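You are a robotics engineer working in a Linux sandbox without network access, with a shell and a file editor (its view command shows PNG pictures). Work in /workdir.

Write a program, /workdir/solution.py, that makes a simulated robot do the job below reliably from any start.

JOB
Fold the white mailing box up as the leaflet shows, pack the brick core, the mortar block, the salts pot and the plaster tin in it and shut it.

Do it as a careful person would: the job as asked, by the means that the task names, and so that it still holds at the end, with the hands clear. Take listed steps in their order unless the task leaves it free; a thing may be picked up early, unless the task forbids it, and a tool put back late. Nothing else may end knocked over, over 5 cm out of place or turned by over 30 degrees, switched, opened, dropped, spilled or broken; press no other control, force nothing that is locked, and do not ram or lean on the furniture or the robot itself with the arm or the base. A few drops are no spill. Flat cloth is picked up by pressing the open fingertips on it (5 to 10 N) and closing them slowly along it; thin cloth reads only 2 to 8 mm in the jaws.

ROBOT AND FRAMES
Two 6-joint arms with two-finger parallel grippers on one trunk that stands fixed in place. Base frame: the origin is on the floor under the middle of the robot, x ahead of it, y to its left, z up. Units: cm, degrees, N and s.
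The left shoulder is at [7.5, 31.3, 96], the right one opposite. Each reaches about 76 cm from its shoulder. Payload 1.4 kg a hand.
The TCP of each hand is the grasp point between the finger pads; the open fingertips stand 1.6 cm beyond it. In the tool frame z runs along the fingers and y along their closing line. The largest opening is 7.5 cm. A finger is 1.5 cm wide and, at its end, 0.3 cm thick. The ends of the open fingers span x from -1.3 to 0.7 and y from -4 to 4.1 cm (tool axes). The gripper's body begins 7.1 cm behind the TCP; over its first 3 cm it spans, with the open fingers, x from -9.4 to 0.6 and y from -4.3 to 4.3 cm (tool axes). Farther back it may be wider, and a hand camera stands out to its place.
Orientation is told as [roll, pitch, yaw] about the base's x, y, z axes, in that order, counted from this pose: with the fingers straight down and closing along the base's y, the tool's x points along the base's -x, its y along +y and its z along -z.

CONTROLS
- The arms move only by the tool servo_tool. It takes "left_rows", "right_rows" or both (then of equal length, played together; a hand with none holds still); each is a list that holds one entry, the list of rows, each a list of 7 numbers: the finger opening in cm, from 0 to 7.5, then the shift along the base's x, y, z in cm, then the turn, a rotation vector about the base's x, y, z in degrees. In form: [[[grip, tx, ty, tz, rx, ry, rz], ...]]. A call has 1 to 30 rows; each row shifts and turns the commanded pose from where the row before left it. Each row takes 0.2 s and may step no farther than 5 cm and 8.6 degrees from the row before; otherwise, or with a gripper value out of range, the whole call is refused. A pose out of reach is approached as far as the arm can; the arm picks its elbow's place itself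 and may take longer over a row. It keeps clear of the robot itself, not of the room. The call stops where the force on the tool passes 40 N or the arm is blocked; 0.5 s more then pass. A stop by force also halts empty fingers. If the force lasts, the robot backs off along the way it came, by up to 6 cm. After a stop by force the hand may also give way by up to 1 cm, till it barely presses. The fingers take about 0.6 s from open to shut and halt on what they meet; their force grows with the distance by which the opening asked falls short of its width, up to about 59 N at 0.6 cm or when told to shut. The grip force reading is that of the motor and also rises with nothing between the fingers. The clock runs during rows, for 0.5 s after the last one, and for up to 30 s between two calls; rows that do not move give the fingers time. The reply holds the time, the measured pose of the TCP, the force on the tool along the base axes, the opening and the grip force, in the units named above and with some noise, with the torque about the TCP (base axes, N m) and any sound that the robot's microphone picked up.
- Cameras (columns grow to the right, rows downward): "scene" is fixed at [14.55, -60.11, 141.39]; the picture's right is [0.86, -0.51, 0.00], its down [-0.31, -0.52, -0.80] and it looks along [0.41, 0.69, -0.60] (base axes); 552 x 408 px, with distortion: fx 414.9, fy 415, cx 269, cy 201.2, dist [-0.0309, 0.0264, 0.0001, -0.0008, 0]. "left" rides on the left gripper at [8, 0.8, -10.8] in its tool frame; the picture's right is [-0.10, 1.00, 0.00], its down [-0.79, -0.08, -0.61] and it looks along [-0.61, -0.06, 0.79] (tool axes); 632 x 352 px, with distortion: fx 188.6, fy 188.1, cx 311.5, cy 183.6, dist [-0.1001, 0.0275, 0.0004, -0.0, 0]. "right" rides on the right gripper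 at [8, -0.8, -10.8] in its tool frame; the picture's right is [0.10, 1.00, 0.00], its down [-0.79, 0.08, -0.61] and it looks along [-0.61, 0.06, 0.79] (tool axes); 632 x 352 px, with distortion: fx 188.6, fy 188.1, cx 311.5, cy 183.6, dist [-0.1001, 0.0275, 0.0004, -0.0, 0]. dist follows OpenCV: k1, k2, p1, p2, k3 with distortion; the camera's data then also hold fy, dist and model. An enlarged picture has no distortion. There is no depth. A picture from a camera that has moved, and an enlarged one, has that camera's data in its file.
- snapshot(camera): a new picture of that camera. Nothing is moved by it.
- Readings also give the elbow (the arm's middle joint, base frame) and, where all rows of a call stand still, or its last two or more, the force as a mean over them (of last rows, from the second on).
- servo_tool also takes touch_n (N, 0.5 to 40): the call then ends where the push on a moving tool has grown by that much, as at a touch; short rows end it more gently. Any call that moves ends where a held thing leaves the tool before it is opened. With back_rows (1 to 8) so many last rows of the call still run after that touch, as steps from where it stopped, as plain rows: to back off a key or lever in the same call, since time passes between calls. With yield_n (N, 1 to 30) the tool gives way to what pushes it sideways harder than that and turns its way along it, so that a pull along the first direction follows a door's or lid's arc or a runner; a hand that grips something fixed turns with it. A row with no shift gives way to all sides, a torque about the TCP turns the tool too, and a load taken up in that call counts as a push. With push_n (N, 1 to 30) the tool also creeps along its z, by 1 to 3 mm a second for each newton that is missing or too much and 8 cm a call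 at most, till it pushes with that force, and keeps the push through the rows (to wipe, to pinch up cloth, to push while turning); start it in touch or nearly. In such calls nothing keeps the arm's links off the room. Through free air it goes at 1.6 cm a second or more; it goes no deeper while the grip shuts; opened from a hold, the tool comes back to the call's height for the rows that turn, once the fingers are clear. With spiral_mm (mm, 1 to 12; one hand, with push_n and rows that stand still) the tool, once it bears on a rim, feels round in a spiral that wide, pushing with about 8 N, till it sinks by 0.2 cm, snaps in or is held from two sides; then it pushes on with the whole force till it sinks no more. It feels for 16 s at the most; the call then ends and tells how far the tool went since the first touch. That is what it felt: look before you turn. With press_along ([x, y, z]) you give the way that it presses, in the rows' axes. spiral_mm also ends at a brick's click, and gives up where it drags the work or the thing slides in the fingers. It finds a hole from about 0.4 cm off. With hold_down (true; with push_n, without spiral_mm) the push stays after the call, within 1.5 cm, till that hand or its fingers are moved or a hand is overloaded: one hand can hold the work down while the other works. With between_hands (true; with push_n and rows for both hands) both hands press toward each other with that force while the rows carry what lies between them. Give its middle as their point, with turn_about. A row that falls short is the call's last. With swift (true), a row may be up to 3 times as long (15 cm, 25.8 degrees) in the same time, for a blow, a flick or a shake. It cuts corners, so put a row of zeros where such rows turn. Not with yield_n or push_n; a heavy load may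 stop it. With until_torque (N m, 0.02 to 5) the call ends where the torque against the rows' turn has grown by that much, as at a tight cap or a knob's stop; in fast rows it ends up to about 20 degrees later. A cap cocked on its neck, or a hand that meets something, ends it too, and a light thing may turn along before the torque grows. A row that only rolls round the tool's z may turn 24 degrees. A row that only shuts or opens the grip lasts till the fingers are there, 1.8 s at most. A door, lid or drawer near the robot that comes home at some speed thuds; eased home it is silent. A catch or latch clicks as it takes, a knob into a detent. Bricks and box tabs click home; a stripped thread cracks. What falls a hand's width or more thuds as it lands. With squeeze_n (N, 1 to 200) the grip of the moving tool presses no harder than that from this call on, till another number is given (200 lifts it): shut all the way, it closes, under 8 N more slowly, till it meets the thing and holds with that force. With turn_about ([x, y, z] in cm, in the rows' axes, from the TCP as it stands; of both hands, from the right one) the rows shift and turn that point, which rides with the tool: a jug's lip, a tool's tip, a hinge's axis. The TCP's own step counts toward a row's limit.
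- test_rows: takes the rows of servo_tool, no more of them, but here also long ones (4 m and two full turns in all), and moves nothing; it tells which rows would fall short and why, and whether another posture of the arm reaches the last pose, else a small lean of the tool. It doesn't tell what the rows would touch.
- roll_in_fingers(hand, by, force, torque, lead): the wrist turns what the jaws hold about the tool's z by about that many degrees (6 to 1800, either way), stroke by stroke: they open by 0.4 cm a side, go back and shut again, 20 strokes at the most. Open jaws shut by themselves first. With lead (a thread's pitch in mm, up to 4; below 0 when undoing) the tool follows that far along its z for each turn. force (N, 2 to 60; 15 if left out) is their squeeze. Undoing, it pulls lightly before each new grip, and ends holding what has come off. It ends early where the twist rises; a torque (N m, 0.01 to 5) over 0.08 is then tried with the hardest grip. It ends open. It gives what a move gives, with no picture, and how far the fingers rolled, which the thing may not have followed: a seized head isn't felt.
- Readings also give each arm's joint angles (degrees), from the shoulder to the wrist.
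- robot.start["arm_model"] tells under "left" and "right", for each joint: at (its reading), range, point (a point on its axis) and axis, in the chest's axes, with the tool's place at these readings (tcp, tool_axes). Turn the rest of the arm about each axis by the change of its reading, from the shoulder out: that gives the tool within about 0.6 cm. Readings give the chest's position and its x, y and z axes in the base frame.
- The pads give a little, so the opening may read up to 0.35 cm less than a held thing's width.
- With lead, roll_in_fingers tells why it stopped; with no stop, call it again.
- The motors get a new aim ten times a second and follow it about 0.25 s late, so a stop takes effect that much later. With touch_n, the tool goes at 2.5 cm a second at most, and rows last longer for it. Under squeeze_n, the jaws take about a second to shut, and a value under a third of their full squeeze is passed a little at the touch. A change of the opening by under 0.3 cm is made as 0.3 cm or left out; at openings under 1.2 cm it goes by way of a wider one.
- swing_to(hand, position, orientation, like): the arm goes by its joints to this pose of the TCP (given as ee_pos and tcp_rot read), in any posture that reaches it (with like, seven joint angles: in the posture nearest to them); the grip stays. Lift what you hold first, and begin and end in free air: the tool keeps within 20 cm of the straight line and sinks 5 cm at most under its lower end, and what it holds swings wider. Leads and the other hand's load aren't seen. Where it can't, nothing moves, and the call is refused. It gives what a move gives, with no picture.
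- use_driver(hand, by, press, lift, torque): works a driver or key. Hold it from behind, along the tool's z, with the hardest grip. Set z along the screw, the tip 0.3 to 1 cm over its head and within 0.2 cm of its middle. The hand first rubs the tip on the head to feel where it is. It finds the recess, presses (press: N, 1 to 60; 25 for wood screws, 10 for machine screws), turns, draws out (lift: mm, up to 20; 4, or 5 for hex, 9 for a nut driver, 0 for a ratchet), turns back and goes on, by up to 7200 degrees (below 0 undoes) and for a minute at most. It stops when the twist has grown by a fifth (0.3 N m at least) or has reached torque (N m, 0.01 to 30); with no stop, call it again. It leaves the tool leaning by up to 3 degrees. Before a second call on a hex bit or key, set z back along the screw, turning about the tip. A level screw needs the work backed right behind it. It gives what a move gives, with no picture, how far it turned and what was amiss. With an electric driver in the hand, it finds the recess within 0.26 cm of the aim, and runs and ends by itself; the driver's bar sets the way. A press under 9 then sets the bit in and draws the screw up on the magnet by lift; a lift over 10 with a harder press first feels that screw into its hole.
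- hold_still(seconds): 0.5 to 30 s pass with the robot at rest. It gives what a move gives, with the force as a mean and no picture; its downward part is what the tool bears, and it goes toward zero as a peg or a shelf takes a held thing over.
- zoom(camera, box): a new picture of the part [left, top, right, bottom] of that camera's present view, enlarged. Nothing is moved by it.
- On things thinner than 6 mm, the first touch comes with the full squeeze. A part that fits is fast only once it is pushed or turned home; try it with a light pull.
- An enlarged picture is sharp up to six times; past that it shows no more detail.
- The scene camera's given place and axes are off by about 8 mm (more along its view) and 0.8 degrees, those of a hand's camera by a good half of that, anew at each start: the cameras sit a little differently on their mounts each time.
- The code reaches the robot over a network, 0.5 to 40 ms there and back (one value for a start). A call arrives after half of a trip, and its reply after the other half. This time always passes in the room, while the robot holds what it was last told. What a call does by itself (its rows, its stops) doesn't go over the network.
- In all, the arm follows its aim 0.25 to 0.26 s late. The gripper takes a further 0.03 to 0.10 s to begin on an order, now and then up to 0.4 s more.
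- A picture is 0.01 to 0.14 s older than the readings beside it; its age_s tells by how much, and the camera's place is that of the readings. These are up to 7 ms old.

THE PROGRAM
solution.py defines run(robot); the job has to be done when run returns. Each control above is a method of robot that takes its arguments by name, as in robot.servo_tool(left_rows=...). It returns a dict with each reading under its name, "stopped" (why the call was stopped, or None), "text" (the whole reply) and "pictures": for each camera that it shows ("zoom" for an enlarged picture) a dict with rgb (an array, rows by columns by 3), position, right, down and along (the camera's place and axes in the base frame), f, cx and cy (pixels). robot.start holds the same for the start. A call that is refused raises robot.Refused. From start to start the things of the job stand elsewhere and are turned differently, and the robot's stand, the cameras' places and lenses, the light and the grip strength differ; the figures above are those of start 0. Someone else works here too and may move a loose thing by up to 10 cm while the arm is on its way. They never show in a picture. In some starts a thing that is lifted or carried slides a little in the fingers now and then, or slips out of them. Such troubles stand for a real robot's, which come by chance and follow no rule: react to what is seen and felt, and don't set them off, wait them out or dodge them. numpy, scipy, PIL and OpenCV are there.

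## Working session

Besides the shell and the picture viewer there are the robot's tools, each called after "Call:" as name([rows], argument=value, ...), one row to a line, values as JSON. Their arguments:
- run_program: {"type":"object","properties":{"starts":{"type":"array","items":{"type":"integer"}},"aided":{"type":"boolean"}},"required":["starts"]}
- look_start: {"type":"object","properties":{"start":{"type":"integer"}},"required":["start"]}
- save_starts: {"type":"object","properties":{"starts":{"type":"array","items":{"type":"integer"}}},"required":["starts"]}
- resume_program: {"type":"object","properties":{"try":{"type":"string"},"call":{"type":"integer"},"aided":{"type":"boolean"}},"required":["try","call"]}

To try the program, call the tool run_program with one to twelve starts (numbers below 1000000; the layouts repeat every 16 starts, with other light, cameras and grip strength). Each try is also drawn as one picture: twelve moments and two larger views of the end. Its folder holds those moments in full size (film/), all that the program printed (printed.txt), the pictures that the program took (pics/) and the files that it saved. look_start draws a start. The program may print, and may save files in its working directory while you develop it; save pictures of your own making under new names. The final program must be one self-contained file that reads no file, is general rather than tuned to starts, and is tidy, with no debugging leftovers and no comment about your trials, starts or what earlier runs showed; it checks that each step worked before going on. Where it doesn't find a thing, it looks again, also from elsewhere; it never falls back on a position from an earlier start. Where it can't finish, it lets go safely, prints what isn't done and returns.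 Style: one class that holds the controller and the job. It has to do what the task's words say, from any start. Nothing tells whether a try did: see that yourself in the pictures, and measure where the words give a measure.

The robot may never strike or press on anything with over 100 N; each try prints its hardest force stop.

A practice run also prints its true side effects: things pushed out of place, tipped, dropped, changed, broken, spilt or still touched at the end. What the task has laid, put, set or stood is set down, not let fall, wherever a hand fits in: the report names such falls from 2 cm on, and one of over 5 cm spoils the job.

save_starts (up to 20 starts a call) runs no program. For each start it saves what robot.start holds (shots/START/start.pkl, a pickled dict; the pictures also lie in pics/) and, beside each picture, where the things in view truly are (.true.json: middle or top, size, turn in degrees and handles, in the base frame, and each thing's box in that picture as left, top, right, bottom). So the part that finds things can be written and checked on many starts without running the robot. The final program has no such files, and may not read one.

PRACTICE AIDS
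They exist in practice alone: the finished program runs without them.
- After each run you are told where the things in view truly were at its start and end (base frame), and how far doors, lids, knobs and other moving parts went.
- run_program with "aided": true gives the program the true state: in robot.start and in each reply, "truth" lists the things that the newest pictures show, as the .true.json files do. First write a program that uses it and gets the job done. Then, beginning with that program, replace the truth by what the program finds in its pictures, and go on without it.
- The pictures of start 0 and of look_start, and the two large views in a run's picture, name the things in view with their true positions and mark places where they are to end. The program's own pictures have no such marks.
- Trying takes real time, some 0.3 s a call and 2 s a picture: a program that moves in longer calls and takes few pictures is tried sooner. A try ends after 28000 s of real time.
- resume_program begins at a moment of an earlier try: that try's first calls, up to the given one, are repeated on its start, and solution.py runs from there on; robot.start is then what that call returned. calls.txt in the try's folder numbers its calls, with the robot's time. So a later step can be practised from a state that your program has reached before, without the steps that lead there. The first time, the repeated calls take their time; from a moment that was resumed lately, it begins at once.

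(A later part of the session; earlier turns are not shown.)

```bash
cd /workdir && cat src/b_ctrl.py
```

```text
class BoxPacker:
    """Moves the arms, keeps track of the box and does the job."""

    def __init__(self, robot):
        self.robot = robot
        self.reading = robot.start
        self.random = np.random.default_rng(0)
        self.state = np.zeros(BOX.stop)
        self.state[:44] = ARM_MEAN * 2
        self.state[BOX][:3] = 45, 0, TABLE + HALF
        self.spread = np.diag(np.square(ARM_SPREAD * 2 + [0.8] * 6 + [0.01] * (6 + len(NAMES))))
        self.aim, self.lead, self.now, self.camera_mount = {}, {}, {}, {}
        self.holding = {hand: False for hand in HANDS}
        self.carried = {hand: 0.0 for hand in HANDS}
        self.things = {}
        self.leaflet = 200.0
        for hand in HANDS:
            p, R = self.read_pose(hand)
            eye, view = stated_pose(robot.start["pictures"][hand])
            self.camera_mount[hand] = R.T @ (eye - p), R.T @ view
            self.take_up(hand, p, R)

    # ------------------------------------------------------------ arm model

    def read_pose(self, hand):
        R = Rotation.from_euler("xyz", self.reading[hand + "_tcp_rot"], degrees=True).as_matrix()
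        return np.array(self.reading[hand + "_ee_pos"], float), R @ DOWN

    def read_joints(self, hand):
        return arm_joints(hand, *self.read_pose(hand))

    def joint_error(self, hand, q, errors):
        sag = np.zeros(np.broadcast_shapes(q.shape, errors[..., :6].shape))
        sag[..., 1:5] = errors[..., 12:16] * own_weight(hand, q)
        return errors[..., :6] + sag

    def true_links(self, hand, q, errors=None):
        """Where the links really are when the joints read q."""
        errors = self.state[ARM[hand]] if errors is None else errors
        origins, frames = arm_links(hand, q + self.joint_error(hand, q, errors))[:2]
        tilt = turn(errors[..., None, 9:12])
        return apply(tilt, origins - MOUNT[hand]) + MOUNT[hand] + errors[..., None, 6:9], tilt @ frames

    def true_pose(self, hand, q=None, errors=None):
        origins, frames = self.true_links(hand, self.read_joints(hand) if q is None else q, errors)
        return origins[..., 3, :], frames[..., 3, :, :]

    def joints_for(self, hand, p, R, force=NONE):
        """The readings at which the tool truly has this pose, and the aim that adds the force."""
        errors = self.state[ARM[hand]]
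        untilt = turn(-errors[9:12])
        q = arm_joints(hand, apply(untilt, p - errors[6:9] - MOUNT[hand]) + MOUNT[hand], untilt @ R)
        load = joint_load(hand, q, force)
        q = q - self.joint_error(hand, q - errors[:6], errors) + LINK_GIVE * load
        return q, q + SERVO_GIVE * load

    @staticmethod
    def balls(links, gap, which=slice(None)):
        origins, frames = links[:2]
        local = BALLS[which, 1:4] + times(times(gap, BALLS[which, 5] / 2), Y)
        return origins[..., LINK[which], :] + apply(frames[..., LINK[which], :, :], local)

    # ------------------------------------------------------------ moving

    def take_up(self, hand, p, R):
        """Start counting from this commanded pose."""
        self.aim[hand] = p, R
        self.lead[hand] = np.zeros(6)
        gap = min(self.reading[hand + "_finger_gap"], OPEN)
        self.now[hand] = Way(*self.true_pose(hand, arm_joints(hand, p, R)), gap)
        self.holding[hand] = False

    def send(self, aims, **options):
        """Play (joint aim, opening) rows for one or both hands."""
        count = max(len(rows) for rows in aims.values())
        played = {hand: [] for hand in aims}
        for i in range(count):
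            steps = {}
            for hand, rows in aims.items():
                q, gap = rows[min(i, len(rows) - 1)]
                (p0, R0), (p1, R1) = self.aim[hand], tool_pose(hand, q)
                self.aim[hand] = p1, R1
                steps[hand] = float(np.clip(gap, 0, OPEN)), p1 - p0, rotvec(R1 @ R0.T)
            parts = int(max(max(length(d) / 4.95, length(w) / 8.55) for _, d, w in steps.values())) + 1
            for hand, (gap, d, w) in steps.items():
                played[hand] += [[gap, *(d / parts).tolist(), *(w / parts).tolist()]] * parts
        for first in range(0, len(played[hand]), 30):
            self.reading = self.robot.servo_tool(
                **{hand + "_rows": [rows[first:first + 30]] for hand, rows in played.items()}, **options)
            if self.reading["stopped"] or "out of reach" in self.reading["text"]:
                why = self.reading["stopped"] or "out of reach"
                self.recover(list(aims))
                raise Setback("the arm stopped: " + why)

    def recover(self, hands):
        """After a stop the commanded pose is unknown: rise clear and set it anew."""
        for hand in hands:
            gap = self.now[hand].gap if self.carried[hand] else min(self.reading[hand + "_finger_gap"], OPEN)
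            back = unit(UP - self.read_pose(hand)[1][:, 2]) * 2
            self.reading = self.robot.servo_tool(**{hand + "_rows": [[[gap, *back.tolist(), 0, 0, 0]] * 4]})
            p, R = self.read_pose(hand)
            try:
                angles = Rotation.from_matrix(R @ DOWN).as_euler("xyz", degrees=True)
                self.reading = self.robot.swing_to(hand=hand, position=p.tolist(), orientation=angles.tolist(),
                                                   like=list(self.reading[hand + "_joint angles"]))
            except self.robot.Refused:
                pass
            self.take_up(hand, p, R)
            self.now[hand] = self.now[hand]._replace(gap=gap)

    def with_lead(self, hand, q, aim, gaps):
        """Rows whose aims run ahead of the joints by what friction holds them back."""
        rows = []
        for change, target, gap in zip(np.diff(q, axis=0), aim[1:], gaps[1:]):
            self.lead[hand] = np.clip(self.lead[hand] + 3 * change, -FRICTION, FRICTION)
            rows.append((target + self.lead[hand], gap))
        return rows

    def follow(self, paths, **options):
        """Take each hand through its ways on straight lines."""
        aims = {}
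        for hand, ways in paths.items():
            dense = [self.now[hand]]
            for b in ways:
                a = dense[-1]
                w = rotvec(b.R @ a.R.T)
                count = int(max(length(b.p - a.p) / b.step, length(w) / min(2.5 * b.step + 1.5, 7),
                                length(b.force - a.force) / 3, abs(b.gap - a.gap) / (1.2 * b.step))) + 1
                dense += [Way(a.p + t * (b.p - a.p), turn(w, t) @ a.R, a.gap + t * (b.gap - a.gap),
                              a.force + t * (b.force - a.force)) for t in np.arange(1, count + 1) / count]
            p, R, gaps, force = (np.array([way[i] for way in dense]) for i in range(4))
            aims[hand] = self.with_lead(hand, *self.joints_for(hand, p, R, force), gaps)
            self.now[hand] = ways[-1]
        self.send(aims, **options)

    def miss(self, hand):
        """How far the fingertips are from where they were sent."""
        way, q = self.now[hand], self.read_joints(hand)
        p, R = self.true_pose(hand, q - LINK_GIVE * joint_load(hand, q, way.force))
        return p + TIP * R[:, 2] - way.p - TIP * way.R[:, 2]

    def felt(self, hand):
        """The force with which the fingertips push, from how far the joints trail their aims."""
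        q = self.read_joints(hand)
        trail = (arm_joints(hand, *self.aim[hand]) - self.lead[hand] - q) / FRICTION
        per_newton = joint_load(hand, q, np.eye(3)) * SERVO_GIVE / FRICTION
        return np.linalg.lstsq(per_newton.T, trail, rcond=None)[0]

    def settle(self, hand, tolerance=0.12):
        """In free air, nudge the joints that friction has left short."""
        way = self.now[hand]
        q = self.joints_for(hand, way.p, way.R)[0]
        for _ in range(4):
            if length(self.miss(hand)) < tolerance:
                return
            reading = self.read_joints(hand)
            error, strain = q - reading, arm_joints(hand, *self.aim[hand]) - reading
            push = np.sign(error) * np.clip(strain * np.sign(error), 0.8 * FRICTION, 1.8 * FRICTION)
            self.lead[hand] = np.where(np.abs(error) > 0.06, push, 0.5 * strain)
            self.send({hand: [(q + self.lead[hand], way.gap)] * 2})

    def travel(self, hand, way):
        """Go to a pose in free air, by the joints and round whatever is in the way."""
        start = self.joints_for(hand, self.now[hand].p, self.now[hand].R)[0]
        goal = self.joints_for(hand, way.p, way.R)[0]
        gaps = self.now[hand].gap, way.gap
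        t = np.linspace(0, 1, 16)

        def route(bends, t):
            bulges = np.stack([np.sin(np.pi * t) ** 0.8 * (1 - t), np.sin(np.pi * t) ** 0.8 * t], -1)
            return start + times(t, goal - start) + 2 * np.nan_to_num(bulges) @ bends

        def cost(a):
            bends = np.stack(list(a.values()), -1).reshape(-1, 2, 6)
            q = route(bends, t)
            strain, balls = self.strain(hand, q, q, np.interp(t, (0, 1), gaps), [way._replace(box=None, touch=())])
            each = strain + self.crowding(balls, self.present_balls(OTHER[hand]))
            ends = np.interp(t, (0, 0.2, 0.8, 1), (each[0, 0], 0, 0, each[0, -1]))
            return np.maximum(each - ends, 0).max(1) + 0.002 * length(bends).sum(1)

        ranges = {(i, j): (-r, r) for i in range(2) for j, r in enumerate((25, 35, 35, 40, 40, 30))}
        best = {name: np.zeros(1) for name in ranges}
        if cost(best)[0] > 0.45:
            worst, best = self.search(cost, ranges, count=150, rounds=5, first=best)
            if worst > 1.6:
                raise Setback("no free way for the %s hand" % hand)
        bends = np.reshape(list(best.values()), (2, 6))
        fine = np.linspace(0, 1, 60)
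        p, R = tool_pose(hand, route(bends, fine))
        rows = np.maximum(length(np.diff(p, axis=0)) / 4.2, length(rotvec(R[1:] @ inverse(R[:-1]))) / 7.5)
        done = np.append(0, np.cumsum(rows + 1e-6))
        count = int(done[-1]) + 1
        marks = np.append(np.arange(count) / count, 1 - np.array([0.45, 0.15, 0]) / count) * done[-1]
        t = np.interp(marks, done, fine)
        q = route(bends, t)
        self.now[hand] = way
        self.send({hand: self.with_lead(hand, q, q, np.interp(t, (0, 1), gaps))})

    # ------------------------------------------------------------ planning

    @property
    def box(self):
        return self.state[BOX]

    def folded(self, **angles):
        """The state of the box with some creases at other angles."""
        box = self.box.copy()
        for name, angle in angles.items():
            box[CREASE[name]] = angle
        return box

    def present_balls(self, hand):
        way = self.now[hand]
        q, aim = self.joints_for(hand, way.p, way.R, way.force)
        return np.stack([self.balls(links, way.gap, BULK)
                         for links in (self.true_links(hand, q), arm_links(hand, aim))])[:, None, None]

    @staticmethod
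    def crowding(a, b):
        """How close the arms come, truly and as the controller sees them."""
        a, b = a.astype(np.float32), b.astype(np.float32)
        square = dot(a, a)[..., :, None] + dot(b, b)[..., None, :] - 2 * a @ inverse(b)
        radius = RADIUS[BULK].astype(np.float32)
        gap = (np.sqrt(np.abs(square)) - radius - radius[:, None]).min((0, -2, -1))
        return unease((gap - 1.2) / 1.2)

    def strain(self, hand, q, aim, gap, ways):
        """For each candidate and way, how near the arm comes to its limits and to the things."""
        balls = self.balls(self.true_links(hand, q), gap)
        aimed = self.balls(arm_links(hand, aim), gap, BULK)
        radius = RADIUS + np.where(FROM_TIP < 1, self.carried[hand], 0)
        margin, scale = 0.15 + 0.05 * FROM_TIP, 0.25 + 0.05 * FROM_TIP
        x, z = balls[..., 0], balls[..., 2]
        total = unease(np.minimum(np.minimum(aim, q) - LOWEST, HIGHEST - np.maximum(aim, q)).min(-1) / 4 - 0.3)
        body = vec(np.maximum(aimed[..., 0] - 16.1, 0), np.maximum(aimed[..., 2] - 88, 0))
        pole = vec(np.maximum(aimed[..., 0] - 9, 0), np.maximum(np.abs(aimed[..., 1]) - 9, 0))
        total += unease((np.minimum(length(body), length(pole)) - RADIUS[BULK]).min(-1) / 1.2 - 1)
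        total += unease(((z - TABLE - RADIUS - margin) / scale)[..., FROM_TIP > 1.5].min(-1))
        before_leaflet = np.maximum(self.leaflet + 0.2 * (z - TABLE) - x, z - TABLE - 32)
        total += unease(((before_leaflet - radius - margin) / scale).min(-1) - 0.5)
        for place in self.things.values():
            total += unease(((length(balls - place) - 3 - radius - margin) / scale).min(-1))
        near = LINK > 0
        for i, way in enumerate(ways):
            column = slice(None) if len(ways) == 1 else slice(i, i + 1)
            R, origin = box_frames(self.box if way.box is None else way.box)
            points, slack = balls[:, column][..., near, :], 9.0
            for k in CARD:
                low, high = BOUNDS[k]
                if R[k][2, 2] > 0.995 and origin[k][2] < TABLE + 1:
                    continue
                local = (points - origin[k]) @ R[k]
                room = (length(local - np.clip(local, low, high)) - (radius + margin)[near]) / scale[near]
                if NAMES[k] in way.touch:
                    room = room[..., FROM_TIP[near] > 5]
                slack = np.minimum(slack, room.min(-1))
            total[:, column] += unease(slack)
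        return total, np.stack([balls[..., BULK, :], aimed])

    def judge(self, hand, ways, count):
        p, R, gap, force = (np.stack([np.broadcast_to(way[i], (count,) + shape) for way in ways], 1)
                            for i, shape in enumerate([(3,), (3, 3), (), (3,)]))
        strain, balls = self.strain(hand, *self.joints_for(hand, p, R, force), gap, ways)
        return strain.max(1), balls

    def search(self, cost, ranges, count=250, rounds=5, first=None):
        """The cheapest setting of some parameters, by sampling ever closer round the best ones."""
        low, high = np.array(list(ranges.values()), float).T
        tried = self.random.uniform(low, high, (count, len(low)))
        if first is not None:
            tried *= self.random.uniform(0, 1, (count, 1))
            tried[0] = np.ravel(list(first.values()))
        costs = cost(dict(zip(ranges, tried.T)))
        for i in range(rounds - 1):
            keep = np.argsort(costs)[:max(4, 24 >> i)]
            parents = tried[self.random.choice(keep, count)]
            fresh = np.clip(parents + self.random.normal(size=parents.shape) * (high - low) * 0.16 * 0.65 ** i,
                            low, high)
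            tried = np.vstack([tried[keep], fresh])
            costs = np.append(costs[keep], cost(dict(zip(ranges, fresh.T))))
        return costs.min(), dict(zip(ranges, tried[costs.argmin()]))

    def choose(self, roles, count=250):
        """Settings for {hand: (build, ranges)}. build(settings) gives the ways and a dislike for them."""
        def own(settings, hand):
            return {name: value for (owner, name), value in settings.items() if owner == hand}

        def cost(settings):
            size = len(next(iter(settings.values())))
            total, balls = 0, {}
            for hand, (build, _) in roles.items():
                ways, dislike = build(own(settings, hand))
                if len(ways) > 6:
                    ways = [ways[int(round(i))] for i in np.linspace(0, len(ways) - 1, 6)]
                strain, balls[hand] = self.judge(hand, ways, size)
                total = total + strain + dislike
            first, second = sorted((balls[h] if h in balls else self.present_balls(h) for h in HANDS),
                                   key=lambda b: b.shape[2])
            if len(roles) == 2 or self.holding[OTHER[next(iter(roles))]]:
                total = total + self.crowding(first[:, :, -1:], second).max(1)
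            return total

        ranges = {(hand, name): span for hand, (_, spans) in roles.items() for name, span in spans.items()}
        worst, best = self.search(cost, ranges, count)
        return worst, {hand: own(best, hand) for hand in roles}
```

```bash
cd /workdir && cat src/c_see.py && cat src/z_dev.py
```

```text
    # ------------------------------------------------------------ seeing

    def photograph(self, camera):
        if camera == "scene":
            picture = self.robot.snapshot(camera=camera)["pictures"][camera]
        else:
            picture = self.robot.snapshot(camera=camera)["pictures"][camera]
        return self.prepare(camera, picture)

    def prepare(self, camera, picture):
        """A picture with its whiteness and the arms' readings at that time."""
        picture = dict(picture, camera=camera, joints={hand: self.read_joints(hand) for hand in HANDS},
                       gaps={hand: self.reading[hand + "_finger_gap"] for hand in HANDS}, shake=0.3)
        picture["white"] = cv2.GaussianBlur(np.log(picture["rgb"].min(2).astype(np.float32) + 20), (0, 0), 0.8)
        if camera in HANDS:
            (eye, view), (at, axis) = stated_pose(picture), self.camera_mount[camera]
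            R = view @ axis.T
            q = arm_joints(camera, eye - R @ at, R)
            picture["joints"][camera] = q - LINK_GIVE * joint_load(camera, q, self.now[camera].force)
            picture["shake"] = 1 + length(self.now[camera].force) / 5
        return picture

    def camera_pose(self, picture, state=None):
        state = self.state if state is None else state
        camera = picture["camera"]
        if camera == "scene":
            eye, view = stated_pose(picture)
            return eye + state[..., SCENE][..., :3], turn(state[..., SCENE][..., 3:]) @ view
        errors = state[..., ARM[camera]]
        p, R = self.true_pose(camera, picture["joints"][camera], errors)
        at, axis = self.camera_mount[camera]
        return p + apply(R, at + errors[..., 16:19]), R @ turn(errors[..., 19:22]) @ axis

    def behind_arms(self, picture, eye, rays):
        """Which rays pass through or close by an arm."""
        hidden = np.zeros(rays.shape[:-1], bool)
        for hand in HANDS:
            balls = self.balls(self.true_links(hand, picture["joints"][hand]), picture["gaps"][hand]) - eye
            own = hand == picture["camera"]
            shown = (LINK == 3) & ~CAMERA_BALLS & (FROM_TIP < 12) if own else LINK >= 0
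            radius = RADIUS[shown] + (0.7 if own else 1.0 + 0.06 * FROM_TIP[shown])
            along = np.maximum(rays @ balls[shown].T, 0)
            hidden |= (dot(balls[shown], balls[shown]) - along ** 2 < radius ** 2).any(-1)
        return hidden

    def silhouette(self, picture, eye, view, frames):
        """Points of the box's outline that the picture shows, their outward directions, panels and cm a pixel."""
        R = frames[0][EDGE_OWNER]
        points = apply(R, EDGE_POINTS) + frames[1][EDGE_OWNER]
        outward, normal = apply(R, EDGE_OUTWARD), R[:, :, 2]
        away = unit(np.cross(np.cross(outward, normal), points - eye))
        away *= np.sign(dot(away, outward))[:, None]
        points = points + times(HALF * np.tanh(5 * dot(away, normal)), normal)
        pixels = project(picture, eye, view, points)
        size = 0.05 / (length(project(picture, eye, view, points + 0.05 * away) - pixels) + 1e-9)
        height, width = picture["white"].shape
        keep = (pixels > 4).all(1) & (pixels < (width - 5, height - 5)).all(1) & (size < 1)
        points, away, owner, size = points[keep], away[keep], EDGE_OWNER[keep], size[keep]
        keep = ~self.behind_arms(picture, eye, unit(points - eye))
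        for offset, on_card in ((2 * size + 0.2, False), (-1.5 * size - 0.15, True)):
            keep &= (cast(frames, eye, unit(points + times(offset, away) - eye))[0] >= 0) == on_card
        return points[keep], away[keep], owner[keep], size[keep]

    def edge_rows(self, picture, state, jolt, spread, shrink):
        """Find the outline near where the state puts it: offsets, their slopes in the state, reach, panels."""
        steps = np.vstack([state, state + 1e-3 * np.eye(len(state))[:BOX.start]])
        eyes, views = self.camera_pose(picture, steps)
        spins = np.vstack([np.radians(rotvec(views[1:] @ views[0].T)) / 1e-3, np.zeros((3, 3)), np.radians(np.eye(3))])
        shifts = np.vstack([(eyes[1:] - eyes[0]) / 1e-3, np.eye(3), np.zeros((3, 3))])
        eye, view = eyes[0] + jolt[:3], turn(jolt[3:]) @ views[0]
        frames = box_frames(state[BOX])
        points, away, owner, size = self.silhouette(picture, eye, view, frames)
        by_camera = -(away @ shifts.T + np.cross(points - eye, away) @ spins.T)
        hinges = apply(frames[0], np.array([[*p.hinge, 0] for p in PANELS.values()])) + frames[1]
        folds = apply(frames[0], np.cross([[*p.outward, 0] for p in PANELS.values()], UP))
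        whole = turn(UP, state[BOX][5])
        by_pose = np.radians(np.cross(points - state[BOX][:3], away) @ whole)
        by_crease = np.radians(dot(np.cross(folds, points[:, None] - hinges), away[:, None])) * MOVES[owner]
        slopes = np.hstack([by_camera[:, :-6], away, by_pose, by_crease, by_camera[:, -6:]])
        doubt = np.sqrt(dot(slopes[:, :-6] @ spread, slopes[:, :-6])) / size
        reach = np.maximum(np.minimum(2.5 * doubt, 36) * shrink, 3)
        marks = np.linspace(-1, 1, 49) * reach[:, None]
        lines = points[:, None] + times(marks * size[:, None], away[:, None])
        half = times(np.maximum(0.7, reach / 20) * size, away)[:, None]
        drop = np.nan_to_num(sample(picture["white"], project(picture, eye, view, lines - half))
                             - sample(picture["white"], project(picture, eye, view, lines + half)))
        drop[self.behind_arms(picture, eye, unit(lines[:, ::4] - eye)).repeat(4, 1)[:, :49]] = 0
        best = (drop * np.exp(-0.5 * np.linspace(-1, 1, 49) ** 2)).argmax(1)
        rows = np.arange(len(best))
        found = (drop[rows, best] > 0.08) & (best > 0) & (best < 48)
        return marks[rows, best] * size, slopes, reach, size, found, owner

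    def fit(self, pictures):
        """Refine the whole state on the card's outline. Gives, by panel, how much was in view and how much matched."""
        count = len(self.state)
        size_all = count + 6 * len(pictures)
        prior = np.zeros((size_all, size_all))
        prior[:count, :count] = np.linalg.inv(self.spread)
        jolts = np.concatenate([p["shake"] * np.array([0.07] * 3 + [0.15] * 3) for p in pictures])
        prior[count:, count:] = np.diag(jolts ** -2.0)
        change = np.zeros(size_all)
        for shrink in (1, 1, 0.7, 0.5, 0.35, 0.25, 0.15, 0.1, 0, 0):
            parts = []
            for i, picture in enumerate(pictures):
                own = slice(count + 6 * i, count + 6 * i + 6)
                offset, slopes, *rest = self.edge_rows(picture, self.state + change[:count], change[own],
                                                       self.spread, shrink)
                wide = np.zeros((len(offset), size_all))
                wide[:, :count], wide[:, own] = slopes[:, :count], slopes[:, count:]
                parts.append((offset, wide, *rest))
            offset, slopes, reach, size, found, owner = (np.concatenate(part) for part in zip(*parts))
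            noise = np.hypot(reach * size / 5, 0.05)
            step = np.zeros(size_all)
            for _ in range(5):
                weight = found / (1 + ((offset - slopes @ step) / noise) ** 2) / (2.5 * noise) ** 2
                known = prior + slopes.T @ (slopes * weight[:, None])
                step = np.linalg.solve(known, slopes.T @ (weight * offset) - prior @ change)
            change += step
        matched = found & (np.abs(offset - slopes @ step) < 1.2 * size + 0.1)
        tally = np.array([np.bincount(owner, weights, len(NAMES)) for weights in (None, matched)], float)
        return self.state + change[:count], np.linalg.inv(known)[:count, :count], tally

    def doubt(self, shift=0.0, heading=0.0, **creases):
        """Admit that the box may have slid, turned or folded."""
        for index, amount in [(0, shift), (1, shift), (5, heading)] + [(CREASE[n], a) for n, a in creases.items()]:
            self.spread[BOX.start + index, BOX.start + index] += amount ** 2

    def expect(self, index, value, doubt):
        """Set one value of the box's state anew, given by its index or its crease's name."""
        i = BOX.start + CREASE.get(index, index)
        self.state[i] = value
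        self.spread[i, :] = self.spread[:, i] = 0
        self.spread[i, i] = doubt ** 2



# ================= development harness =================
import os, pickle, time, traceback, sys
from PIL import Image
np.set_printoptions(precision=2, suppress=True, linewidth=220)
import types
_m = types.ModuleType('solmod'); sys.modules['solmod'] = _m; _m.Way = Way; Way.__module__ = 'solmod'
def LOG(*a):
    if 'runs' in os.getcwd():
        with open('log.txt', 'a') as f: print(*a, file=f)
    else: print(*a)
def START(): return int(os.getcwd().split('start')[-1].split('_')[0]) if 'runs' in os.getcwd() else int(os.environ.get('START', 0))
def VAR(): return START() // 16
PART = {'front wall': 'front', 'wall top': 'top', 'inner wall': 'inner', 'back wall': 'back', 'lid': 'lid', 'lid flap': 'flap'}
for _w, _t in (('right', '+'), ('left', '-')):
    PART.update({_w + ' side': 'side' + _t, _w + ' front ear': 'front ear' + _t, _w + ' back ear': 'back ear' + _t, _w + ' lid wing': 'wing' + _t})
SHORT = {n: n.replace('front ear', 'fe').replace('back ear', 'be').replace('side', 's').replace('wing', 'w').replace('tilt', 't') for n in NAMES}
class Proxy:
    def __init__(s, r, calls=0):
        s.r = r; s.start = r.start; s.Refused = r.Refused; s.calls = calls; s.moves = 0; s.truth = {}; s.fresh = set(); s.absorb(r.start)
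    def absorb(s, rep):
        T = rep.get('truth') or []
        if isinstance(T, dict): T = T['things']
        T = {t['name'].replace('white mailing box ', ''): t for t in T}
        s.age = {**s.__dict__.get('age', {}), **{k: s.moves for k in T}}
        s.truth.update(T); s.fresh = set(T)
    def __getattr__(s, n):
        def f(**k):
            s.calls += 1; s.moves += n not in ('snapshot', 'zoom'); rep = getattr(s.r, n)(**k); s.absorb(rep)
            for l in rep.get('text', '').split('\n'):
                if any(w in l.lower() for w in ('sound', 'heard', 'click', 'thud', 'out of reach', 'left the')): LOG('   ##', l[-160:])
            if rep.get('stopped'): LOG('   ## stopped', rep['stopped'])
            return rep
        return f
    def angles(s): return {PART[k]: t['now'] for k, t in s.truth.items() if k in PART and s.age.get(k) == s.moves}
    def text(s, full=False):
        b = s.truth.get('white mailing box')
        if not b: return ''
        now = {SHORT[PART[k]]: round(t['now']) for k, t in sorted(s.truth.items()) if k in PART}; now['at'] = '%.1f,%.1f,%.0f/%s' % (*b['centre'][:2], b['yaw'], b['tilt'])
        old = s.__dict__.setdefault('shown', {k: 0 for k in SHORT.values()})
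        new = {k: v for k, v in now.items() if full and v or (v != old.get(k) if k == 'at' else abs(v - old.get(k, 0)) > 1)}; old.update(new)
        return ' '.join(f'{k}={v}' for k, v in new.items())
class Dev(BoxPacker):
    cheat = True
    def note(s, *a):
        if a[0] == 'plan' and a[2] < 3 and not CONFIG.get('verbose'): a = a[:3]
        def f(x):
            if isinstance(x, dict): return '{' + ' '.join(f'{k}:{f(v)}' for k, v in x.items()) + '}'
            return f'{x:.1f}' if isinstance(x, float) else str(x)
        LOG(' ', *map(f, a))
    def follow(s, paths, **k):
        super().follow(paths, **k)
        for h in paths:
            s.last = h
            if s.quiet: continue
            if s.now[h].step >= 2 and not s.now[h].force.any() and length(s.miss(h)) < 0.7:
                t = s.robot.text()
                if t: LOG(f" c{s.robot.calls} {h[0]} |", t)
                continue
            LOG(f" c{s.robot.calls} {h[0]}", *np.round(turn(UP, -s.box[5]) @ s.miss(h), 1), 'F', *np.round(turn(UP, -s.box[5]) @ s.felt(h), 1), *(['g', s.reading[h + '_finger_gap']] if s.now[h].gap else []), '|', s.robot.text())
    def dwell(s, t):
        super().dwell(t)
        if t or s.quiet: LOG(f' c{s.robot.calls} held', *np.round(s.miss(s.last), 1), s.robot.text())
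    quiet = False
    def bend(s, *a, **k):
        s.quiet = not CONFIG.get('verbose')
        try: super().bend(*a, **k)
        finally: s.quiet = False
        LOG(f' c{s.robot.calls} rest', s.robot.text())
    def find_card(s):
        if not s.cheat: return super().find_card()
        s.robot.snapshot(camera='scene'); b = s.robot.truth['white mailing box']
        s.expect(0, b['centre'][0], 1); s.expect(1, b['centre'][1], 1); s.expect(5, b['yaw'], 2); s.leaflet = b['centre'][0] + 20
        s.look(('scene',))
    def fit(s, pictures):
        r = super().fit(pictures)
        if CONFIG.get('dump') and len(pictures) > 1:
            pickle.dump((pictures, s.state, s.spread, s.camera_mount, r, dict(s.robot.truth), s.robot.angles()), open(f'fit{s.robot.calls:03d}.pkl', 'wb'))
        return r
    def look(s, *a, **k):
        t = super().look(*a, **k); T = s.robot.angles()
        bad = {n: v for n, v in T.items() if abs(v - s.box[CREASE[n]]) > 3}
        if bad: LOG(f" c{s.robot.calls} look {int(t[1].sum())}/{int(t[0].sum())}", *np.round(s.box[[0, 1, 5]], 1), s.robot.text(), '| OFF' if bad else '', ' '.join(f'{SHORT[n]}={s.box[CREASE[n]]:.0f}({v:.0f})' for n, v in bad.items()))
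        if s.cheat:
            for n, v in bad.items(): s.expect(n, v, 1)
            for n, t_ in s.robot.truth.items():
                if n in ('brick core', 'mortar block', 'salts pot', 'plaster tin'): s.things[n] = np.array(t_['centre'])
        return t
def run(robot):
    first = 0; job = None
    src = CONFIG.get('resume', {}); src = src.get(START()) if isinstance(src, dict) else src
    if src and robot.start.get('clock', 0) > 0.01:
        calls, D, first = pickle.load(open(f'/workdir/runs/{src}.pkl', 'rb'))
        job = Dev.__new__(Dev); job.__dict__.update(D); job.robot = Proxy(robot, calls); job.robot.truth = {**job.old_truth, **job.robot.truth}
    else: job = Dev(Proxy(robot))
    job.cheat = CONFIG.get('cheat', True)
    steps = job.steps()
    for i in range(first, min(len(steps), CONFIG.get('until', 99))):
        LOG(f'== {i} {getattr(steps[i], "__name__", "")} call {job.robot.calls}'); t = time.time()
        try: steps[i]()
        except Exception: LOG(traceback.format_exc()[-300:]); break
        job.old_truth = job.robot.truth
        pickle.dump((job.robot.calls, {k: v for k, v in job.__dict__.items() if k != 'robot'}, i + 1), open(f'state{i + 1}.pkl', 'wb'))
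    LOG(f'== end call {job.robot.calls}', job.robot.text(True))
def hold(s, t):
    while t > 0: s.reading = s.robot.hold_still(seconds=min(t, 30)); t -= 30
_steps = Dev.steps
def _st(s):
    L = _steps(s)
    for i, n in CONFIG.get('swap', {}).items(): L[i:i + 1] = [lambda n=n: globals()[n](s)]
    return L
Dev.steps = _st
```

```bash
cd /workdir && cat src/d_job.py
```

```text
    def look(self, cameras=("scene",) + HANDS):
        self.state, self.spread, tally = self.fit([self.photograph(camera) for camera in cameras])
        return tally

    # ------------------------------------------------------------ families of hand paths

    def on_card(self, name, u, v, box=None):
        R, origin = box_frames(self.box if box is None else box)
        return origin[NAMES.index(name)] + apply(R[NAMES.index(name)], vec(u, v, HALF))

    def hinge(self, name, box=None):
        """A crease's middle, its direction, and the panel's outward and inner directions at any angle."""
        box = (self.box if box is None else box).copy()
        box[CREASE[name]] = 0
        R, origin = (part[NAMES.index(name)] for part in box_frames(box))
        out, up = R @ (*PANELS[name].outward, 0), R[:, 2]
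        return (origin + R @ (*PANELS[name].hinge, 0), np.cross(up, out),
                lambda a: times(cos(a), out) + times(sin(a), up),
                lambda a: times(cos(a), up) - times(sin(a), out))

    def pressing(self, name, us, vs, force, gap=0.0):
        """Press a panel down on the table."""
        def build(a):
            R = turn(UP, a["heading"]) @ DOWN @ turn(Y, a["lean"]) @ turn(X, a["tip"])
            p = self.on_card(name, a["u"], a["v"]) - TIP * R[..., 2]
            p = p + times(0.65 * np.abs(R[..., 2, 0]) + 0.3 * np.abs(R[..., 2, 1]), UP)
            back = unit(2 * UP - R[..., 2])
            ways = [Way(p + 7.5 * back, R, gap), Way(p + 0.8 * back, R, gap, step=2, touch=(name,)),
                    Way(p, R, gap, -force * UP, step=0.6, touch=(name,))]
            return ways, (a["lean"] / 70) ** 2 + (a["tip"] / 50) ** 2

        return build, dict(u=us, v=vs, heading=(-180, 180), lean=(-45, 28), tip=(0, 0) if gap else (-30, 30))

    def prying(self, name, radius, places, angle, press, lift, follow=0.6, undercut=6):
        """Lift a panel off the table by the friction of one fingertip against its edge."""
        def build(a):
            middle, along, out, inner = self.hinge(name)

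            def way(t, beyond=0.0, rise=0.0, force=NONE, **more):
                aim = 90 - undercut + follow * t
                facing = axes(np.cross(inner(aim), -out(aim)), inner(aim), -out(aim)) @ turn(Y, a["slant"])
                p = middle + times(a["place"], along) + (radius + beyond) * out(t) - apply(facing, (0, -2, TIP))
                p = p + times(0.65 * np.abs(sin(a["slant"])) - HALF + 0.03 + rise, inner(t))
                return Way(p, facing @ turn(UP, 180 * (a["flip"] > 0)), 4, force, **more)

            ways = [way(0, 0.6, 5), way(0, 0.6, 0.7, step=2), way(0, 0.6, 0, -5 * UP, step=0.3),
                    way(0, 0.6, 0, -5 * UP - 0.7 * press * out(0)), way(0, 0, 0, -3 * UP - press * out(0), step=0.25)]
            ways += [way(t, force=min(t / 15, 1) * lift * inner(t) - np.interp(t, (20, 45), (1, 0.8)) * press * out(t), step=0.8,
                         box=self.folded(**{name: t}), touch=NAMES) for t in np.linspace(0, angle, 7)[1:]]
            ways += [ways[-1]._replace(p=ways[-1].p + 1.0 * out(angle), force=NONE)]
            ways += [ways[-1]._replace(p=ways[-1].p + 2 * out(angle) + 3 * UP, step=2)]
            return ways, (a["slant"] / 60) ** 2 + ((a["place"] - np.mean(places)) / 12) ** 2

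        return build, dict(place=places, slant=(-35, 35), flip=(-1, 1))

    def pushing(self, name, radius, places, angle, moment, deep=2.0):
        """Fold a raised panel on: the shut fingers lift its edge and then slide down behind it."""
        def build(a):
            middle, along, out, inner = self.hinge(name)
            first = self.box[CREASE[name]]
            twist = turn(Y, a["slant"]) @ turn(UP, a["spin"])
            flat, narrow = np.abs(cos(a["spin"])), np.abs(sin(a["spin"]))
            ways = []
            for t in np.linspace(first, angle, 13):
                aim = 90 - a["lean"] + a["follow"] * (t - first) / (angle - first)
                R = axes(np.cross(inner(aim), -out(aim)), inner(aim), -out(aim)) @ twist
                steep = aim + 10 * flat - t
                lowest = 0.65 * np.abs(R[..., 2, 0]) + 0.3 * np.abs(R[..., 2, 1])
                depth = np.interp(steep, (-15, 20), (deep, np.clip(radius * sin(min(first, 60)) - 0.5, 0.6, deep)))
                depth = np.minimum(depth, radius * sin(min(t, 60)) - 0.1 - lowest)
                touching = np.maximum(aim, t)
                proud = 0.65 * np.abs(dot(R[..., 0], inner(touching))) + 0.3 * np.abs(dot(R[..., 1], inner(touching)))
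                tip = middle + times(a["place"], along) + radius * out(t) - times(depth, out(touching))
                tip = tip - times(HALF + proud + 0.12 * depth * flat * (steep > 5), inner(touching))
                bite = np.tan(np.radians(np.clip(steep - 25, 0, 60)))
                lever = radius - depth * (steep < 0)
                force = times(moment * np.interp(t, (45, 90), (1, 0.72)) / lever, inner(t) - times(bite, out(t)))
                ways.append(Way(tip - TIP * R[..., 2], R, 0, force, step=0.7, box=self.folded(**{name: t}), touch=(name,)))
            clear = ways[0]._replace(p=ways[0].p + 1.0 * out(0), force=NONE, step=2)
            ways = [clear._replace(p=clear.p + 5 * UP, touch=()), clear, ways[0]._replace(force=NONE)] + ways
            sprung = max(0.55 * angle, first)
            back = min(ways[3:], key=lambda way: abs(way.box[CREASE[name]] - sprung))
            ways.append(back._replace(p=back.p - 0.7 * inner(sprung) + 0.7 * UP, force=NONE, step=1))
            ways.append(ways[-1]._replace(p=ways[-1].p + 5 * UP, step=2.5))
            return ways, (a["slant"] / 70) ** 2 + ((a["lean"] - 25) / 45) ** 2 + ((aim - 100) / 70) ** 2 + ((a["place"] - np.mean(places)) / 15) ** 2

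        return build, dict(place=places, slant=(-45, 45), spin=(-10, 190), lean=(-10, 35), follow=(-20, 50))

    def forking(self, name, width, places, angle, skews=(0, 40)):
        """Take a panel that stands free between the fingers and bend it."""
        def build(a):
            middle, along, out, inner = self.hinge(name)
            first = self.box[CREASE[name]]

            def way(aim, t, gap, shift=0.0, back=0.0, **more):
                facing = axes(np.cross(inner(aim), -out(aim)), inner(aim), -out(aim)) @ turn(Y, a["slant"])
                tip = middle + times(a["place"], along) + times(width - 3.6, out(t)) + times(back, out(aim))
                return Way(tip + times(shift, inner(aim)) - TIP * facing[..., 2], facing @ turn(UP, 180 * (a["flip"] > 0)),
                           gap, box=self.folded(**{name: np.mean(t)}), **more)

            aim = first + a["skew"]
            reach = 3.6 * sin(a["skew"])
            wide = reach + 2.6
            ways = [way(aim, first, wide, -reach / 2, 6), way(aim, first, wide, -reach / 2, step=1.2, touch=(name,))]
            ways += [way(aim + t * (angle - aim), aim + t * (angle - aim), 0.5, step=0.8, touch=(name,))
                     for t in np.linspace(0, 1, 6)]
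            ways += [way(angle, angle, 3.2, -0.6, step=0.8, touch=(name,)), way(angle, angle, 3.2, -0.6, 6, step=2, touch=(name,))]
            return ways, (a["slant"] / 70) ** 2 + (a["skew"] / 70) ** 2 + ((a["place"] - np.mean(places)) / 15) ** 2

        return build, dict(place=places, slant=(-45, 45), flip=(-1, 1), skew=skews)

    def poking(self, name, angle):
        """Swing an ear in with the shut fingers, low down, so that its wall is hardly pushed."""
        def build(a):
            middle, along, out, inner = self.hinge(name)
            first = self.box[CREASE[name]]
            along = along * np.sign(along[2])
            finger = BALLS[FROM_TIP < 4.3, 1:4] - (0, 0, TIP)
            ways, dislike = [], (a["about x"] ** 2 + a["about y"] ** 2) / 60 ** 2
            for t in np.linspace(first, angle, 10):
                heading = a["heading"] + a["follow"] * (t - first) * np.cross(out(0), inner(0))[2]
                R = turn(vec(a["about x"], a["about y"], 0)) @ turn(UP, heading) @ DOWN
                facing = unit(inner(t) * (1, 1, 0))
                proud = dot(apply(R[..., None, :, :], finger), facing) + RADIUS[FROM_TIP < 4.3]
                dislike = dislike + np.maximum(proud.max(-1) - 1.1, 0) / 4
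                proud = proud[..., finger[:, 2] > -1.2].max(-1)
                p = middle - 1.3 * along + 4.4 * out(t) - times(proud + HALF, facing)
                ways.append(Way(p - TIP * R[..., 2], R, 0, np.interp(t, (30, 90), (1.7, 1.1)) * facing, step=0.9,
                                box=self.folded(**{name: t}), touch=(name,)))
            clear = ways[0]._replace(p=ways[0].p - (1.4 + 4 * length(along[:2])) * unit(inner(first) * (1, 1, 0)),
                                     force=NONE, step=2, touch=())
            ways = [clear._replace(p=clear.p + 5.5 * UP), clear] + ways
            back = min(ways[2:], key=lambda way: abs(way.box[CREASE[name]] - 0.6 * angle))
            ways.append(back._replace(p=back.p - 1.2 * inner(0.6 * angle), force=NONE, step=1))
            ways.append(ways[-1]._replace(p=ways[-1].p + 5.5 * UP, step=2.5))
            return ways, dislike

        return build, {"about x": (-35, 35), "about y": (-35, 35), "heading": (-180, 180), "follow": (0, 0.8)}

    def rolling(self):
        """Tip the inner wall over with one finger and squeeze it home against the other."""
        def build(a):
            middle, along, out, inner = self.hinge("front")
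            first, bent = self.angle("front"), self.angle("top") + self.angle("inner")
            stages = [(first, bent), (first / 2 + 43, bent + 2)] + [(87, t) for t in np.linspace(bent + 5, 180, 12)]
            ways = []
            for front, t in stages:
                aim = 90 - np.interp(t, (0, 90, 150), (1, 0.6, 0)) * a["lean"]
                facing = axes(np.cross(inner(aim), -out(aim)), inner(aim), -out(aim)) @ turn(Y, a["slant"])
                crest = middle + times(a["place"], along) + 5.48 * out(front) + 0.63 * out(front + t / 2)
                tip = crest + 4.1 * out(front + t) - (HALF + 0.3 * max(cos(t), 0)) * inner(front + t)
                gap = np.clip(0.63 + 4.1 * sin(max(t, 90)) + 0.3 + np.interp(t, (120, 180), (1.2, 0)), 0, OPEN)
                tip = tip + times(0.65 * np.abs(sin(a["slant"])) * sin(t), UP)
                force = np.interp(t, (bent, bent + 5, bent + 20, 130, 165), (0.5, 1.5, 3.5, 3.5, 0)) * inner(front + t)
                ways.append(Way(tip - apply(facing, (0, gap / 2, TIP)), facing @ turn(UP, 180 * (a["flip"] > 0)), gap, force,
                                step=0.6, box=self.folded(front=front, top=t / 2, inner=t / 2), touch=("front", "top", "inner")))
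            clear = ways[0]._replace(p=ways[0].p + 2.5 * out(0), force=NONE, step=2)
            ways = [clear._replace(p=clear.p + 4 * UP, touch=()), clear] + ways
            ways.append(ways[-1]._replace(gap=0))
            ways.append(ways[-1]._replace(gap=3.0))
            ways.append(ways[-1]._replace(p=ways[-1].p + 7 * UP, step=2))
            return ways, (a["slant"] / 40) ** 2 + ((a["lean"] - 20) / 40) ** 2 + (a["place"] / 6) ** 2

        return build, dict(place=(-2, 2), slant=(-30, 30), flip=(-1, 1), lean=(0, 35))

    # ------------------------------------------------------------ carrying them out

    def park(self, hand):
        self.let_go(hand)
        self.travel(hand, Way(MOUNT[hand] * (1, 1.3, 1) + (22, 0, 4), DOWN, self.now[hand].gap))

    def let_go(self, hand):
        if self.holding[hand]:
            self.follow({hand: self.holding[hand]})
            self.holding[hand] = False

    def approach(self, hand, ways):
        """Go to the first of these ways, with the other hand clear of all of them."""
        other = OTHER[hand]
        if not self.holding[other] and self.crowding(self.judge(hand, ways, 1)[1], self.present_balls(other)).max() > 0.5:
            self.park(other)
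        self.travel(hand, ways[0])

    def team_up(self, work, hold=None):
        """Have one hand hold the box and bring the other to the start of its work."""
        if hold is None:
            hand = next(h for h in HANDS if not self.holding[h])
            cost, settings = self.choose({hand: work})
            self.note("plan", hand, cost, settings)
        else:
            for hand in HANDS:
                self.let_go(hand)
            cost, settings, hand = min((self.choose({h: work, OTHER[h]: hold}) + (h,) for h in HANDS),
                                       key=lambda option: option[0])
            self.note("plan", hand, cost, settings)
            holder = OTHER[hand]
            self.approach(holder, hold[0](settings[holder])[0])
            self.look((holder,))
            ways = hold[0](settings[holder])[0]
            self.follow({holder: ways[1:]})
            self.holding[holder] = [ways[1]._replace(step=0.2), ways[0]]
            self.doubt(0.2, 0.5)
        if cost > 4:
            raise Setback("the hands can't get there")
        self.approach(hand, work[0](settings[hand])[0])
        self.look()
        return hand, work[0](settings[hand])[0]

    def play(self, hand, ways, *stops, dwell=0):
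        """Follow the ways, which begin with a hover and a place close by the work."""
        self.follow({hand: ways[1:2]})
        self.settle(hand)
        for a, b in zip((2,) + stops, stops + (-2,)):
            self.follow({hand: ways[a:b]})
        self.dwell(dwell)
        self.follow({hand: ways[-2:]})

    def dwell(self, seconds):
        """A crease that is held for a while springs back less."""
        if seconds:
            self.reading = self.robot.hold_still(seconds=seconds)

    def bend(self, hand, ways, dwell=0, size=2):
        """Play the ways in short stretches, each aimed farther by what the one before fell short."""
        self.follow({hand: ways[1:2]})
        self.settle(hand)
        self.follow({hand: ways[2:4]})
        work, ahead = ways[4:-2], NONE
        stretches = [work[i:i + size] for i in range(0, len(work), size)]
        for i, stretch in enumerate(stretches + [work[-1:]] * 2):
            self.follow({hand: [way._replace(p=way.p + ahead) for way in stretch]})
            short = -ahead - self.miss(hand)
            if length(short) > 3 or (i >= len(stretches) - 1 and length(short) < 0.4):
                break
            ahead = 0.85 * ahead + 0.7 * short
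        self.dwell(dwell)
        self.follow({hand: ways[-2:]})

    def check(self, **angles):
        for name, angle in angles.items():
            self.expect(name, angle, 8)
        self.doubt(0.5, 2)
        self.look()

    def note(self, *a):
        pass

    # ------------------------------------------------------------ the job

    def calibrate(self):
        """Look at the flat card with each hand from varied postures."""
        for hand in HANDS:
            seen = []

            def build(a):
                R = turn(vec(a["about x"], a["about y"], 0)) @ turn(UP, a["heading"]) @ DOWN
                p = vec(self.box[0] + a["x"], self.box[1] + a["y"] * np.sign(MOUNT[hand][1]), TABLE + a["z"])
                at, axis = self.camera_mount[hand]
                facing = dot(apply(R, axis[:, 2]), unit(self.on_card("base", 0, 4) - p - apply(R, at)))
                wrist = arm_joints(hand, p, R)[..., 3:] / (25, 25, 60)
                alike = sum(np.exp(-dot(wrist - old, wrist - old) / 2) for old in seen)
                return [Way(p, R, 0.0)], alike + 3 * (1 - facing)

            ranges = {"x": (-12, 6), "y": (-5, 16), "z": (8, 16), "about x": (-35, 35), "about y": (-35, 35),
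                      "heading": (-180, 180)}
            ways = []
            for _ in range(6):
                ways += build(self.choose({hand: (build, ranges)}, count=120)[1][hand])[0]
                seen.append(arm_joints(hand, *ways[-1][:2])[3:] / (25, 25, 60))
            for i in np.argsort([wrist[2] for wrist in seen]):
                self.approach(hand, [ways[i]])
                self.look((hand,))
            self.park(hand)

    def survey(self):
        for hand in HANDS:
            self.park(hand)
        self.find_card()
        self.calibrate()
        self.look(("scene",))

    @property
    def far(self):
        return "+" if cos(self.box[5]) > 0 else "-"

    @property
    def near(self):
        return "-" if self.far == "+" else "+"

    def angle(self, name):
        return self.box[CREASE[name]]

    def raise_side(self, tag):
        side, s = "side" + tag, int(tag + "1")
        for _ in range(4):
            if self.angle(side) < 13:
                hand, ways = self.team_up(self.prying(side, 5.47, (-4, 4), 50, 8.7, 4),
                                          self.pressing("base", sorted((-1 * s, -5.5 * s)), (-3.5, 3.5), 26, 6))
                self.play(hand, ways, 4, 5, dwell=8)
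                self.check(**{side: 22})
            elif self.angle(side) < 70:
                hand, ways = self.team_up(self.pushing(side, 5.47, (-5, 5), 133, 18))
                self.bend(hand, ways, dwell=12)
                self.check(**{side: 78})

    def fold_ear(self, name):
        for _ in range(3):
            if self.angle(name) < 75:
                hand, ways = self.team_up(self.poking(name, 152), self.pressing("base", (-6, 6), (-6, 6), 15, 6))
                self.bend(hand, ways, dwell=12)
                self.check(**{name: 88})

    def right_side(self, tag):
        side, s = "side" + tag, int(tag + "1")
        hand, ways = self.team_up(self.pushing(side, 5.47, (-5, 5), 95, 18), self.pressing("base", (-6, 6), (-5, 5), 15, 6))
        self.play(hand, ways)
        self.check(**{side: 78})

    def pry_front(self):
        for _ in range(3):
            if self.angle("front") < 7:
                hand, ways = self.team_up(self.prying("front", 11.43, (-2, 2), 52, 6, 2.7), self.pressing("base", (-2, 2), (-2, 3), 22, 6))
                self.play(hand, ways, 4, 5, 9, dwell=8)
                self.check(front=18, top=0, inner=0)

    def raise_front(self):
        hand, ways = self.team_up(self.pushing("front", 11.43, (-2, 2), 100, 26, 4.5), self.pressing("base", (-2, 2), (0, 4), 19, 6))
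        self.bend(hand, ways, dwell=10)
        self.check(front=50)

    def roll_front(self):
        hand, ways = self.team_up(self.rolling(), self.pressing("base", (-3, 3), (2, 5), 19, 6))
        self.bend(hand, ways, size=1)
        self.check(front=90, top=90, inner=90)

    def steps(self):
        return [self.survey, lambda: self.raise_side(self.near), lambda: self.raise_side(self.far),
                lambda: self.fold_ear("front ear+"), lambda: self.fold_ear("front ear-"),
                lambda: self.fold_ear("back ear+"), lambda: self.fold_ear("back ear-"),
                lambda: self.right_side("+"), lambda: self.right_side("-"),
                self.pry_front, self.raise_front, self.roll_front, self.roll_front]


def run(robot):
    job = BoxPacker(robot)
    for step in job.steps():
        step()
```

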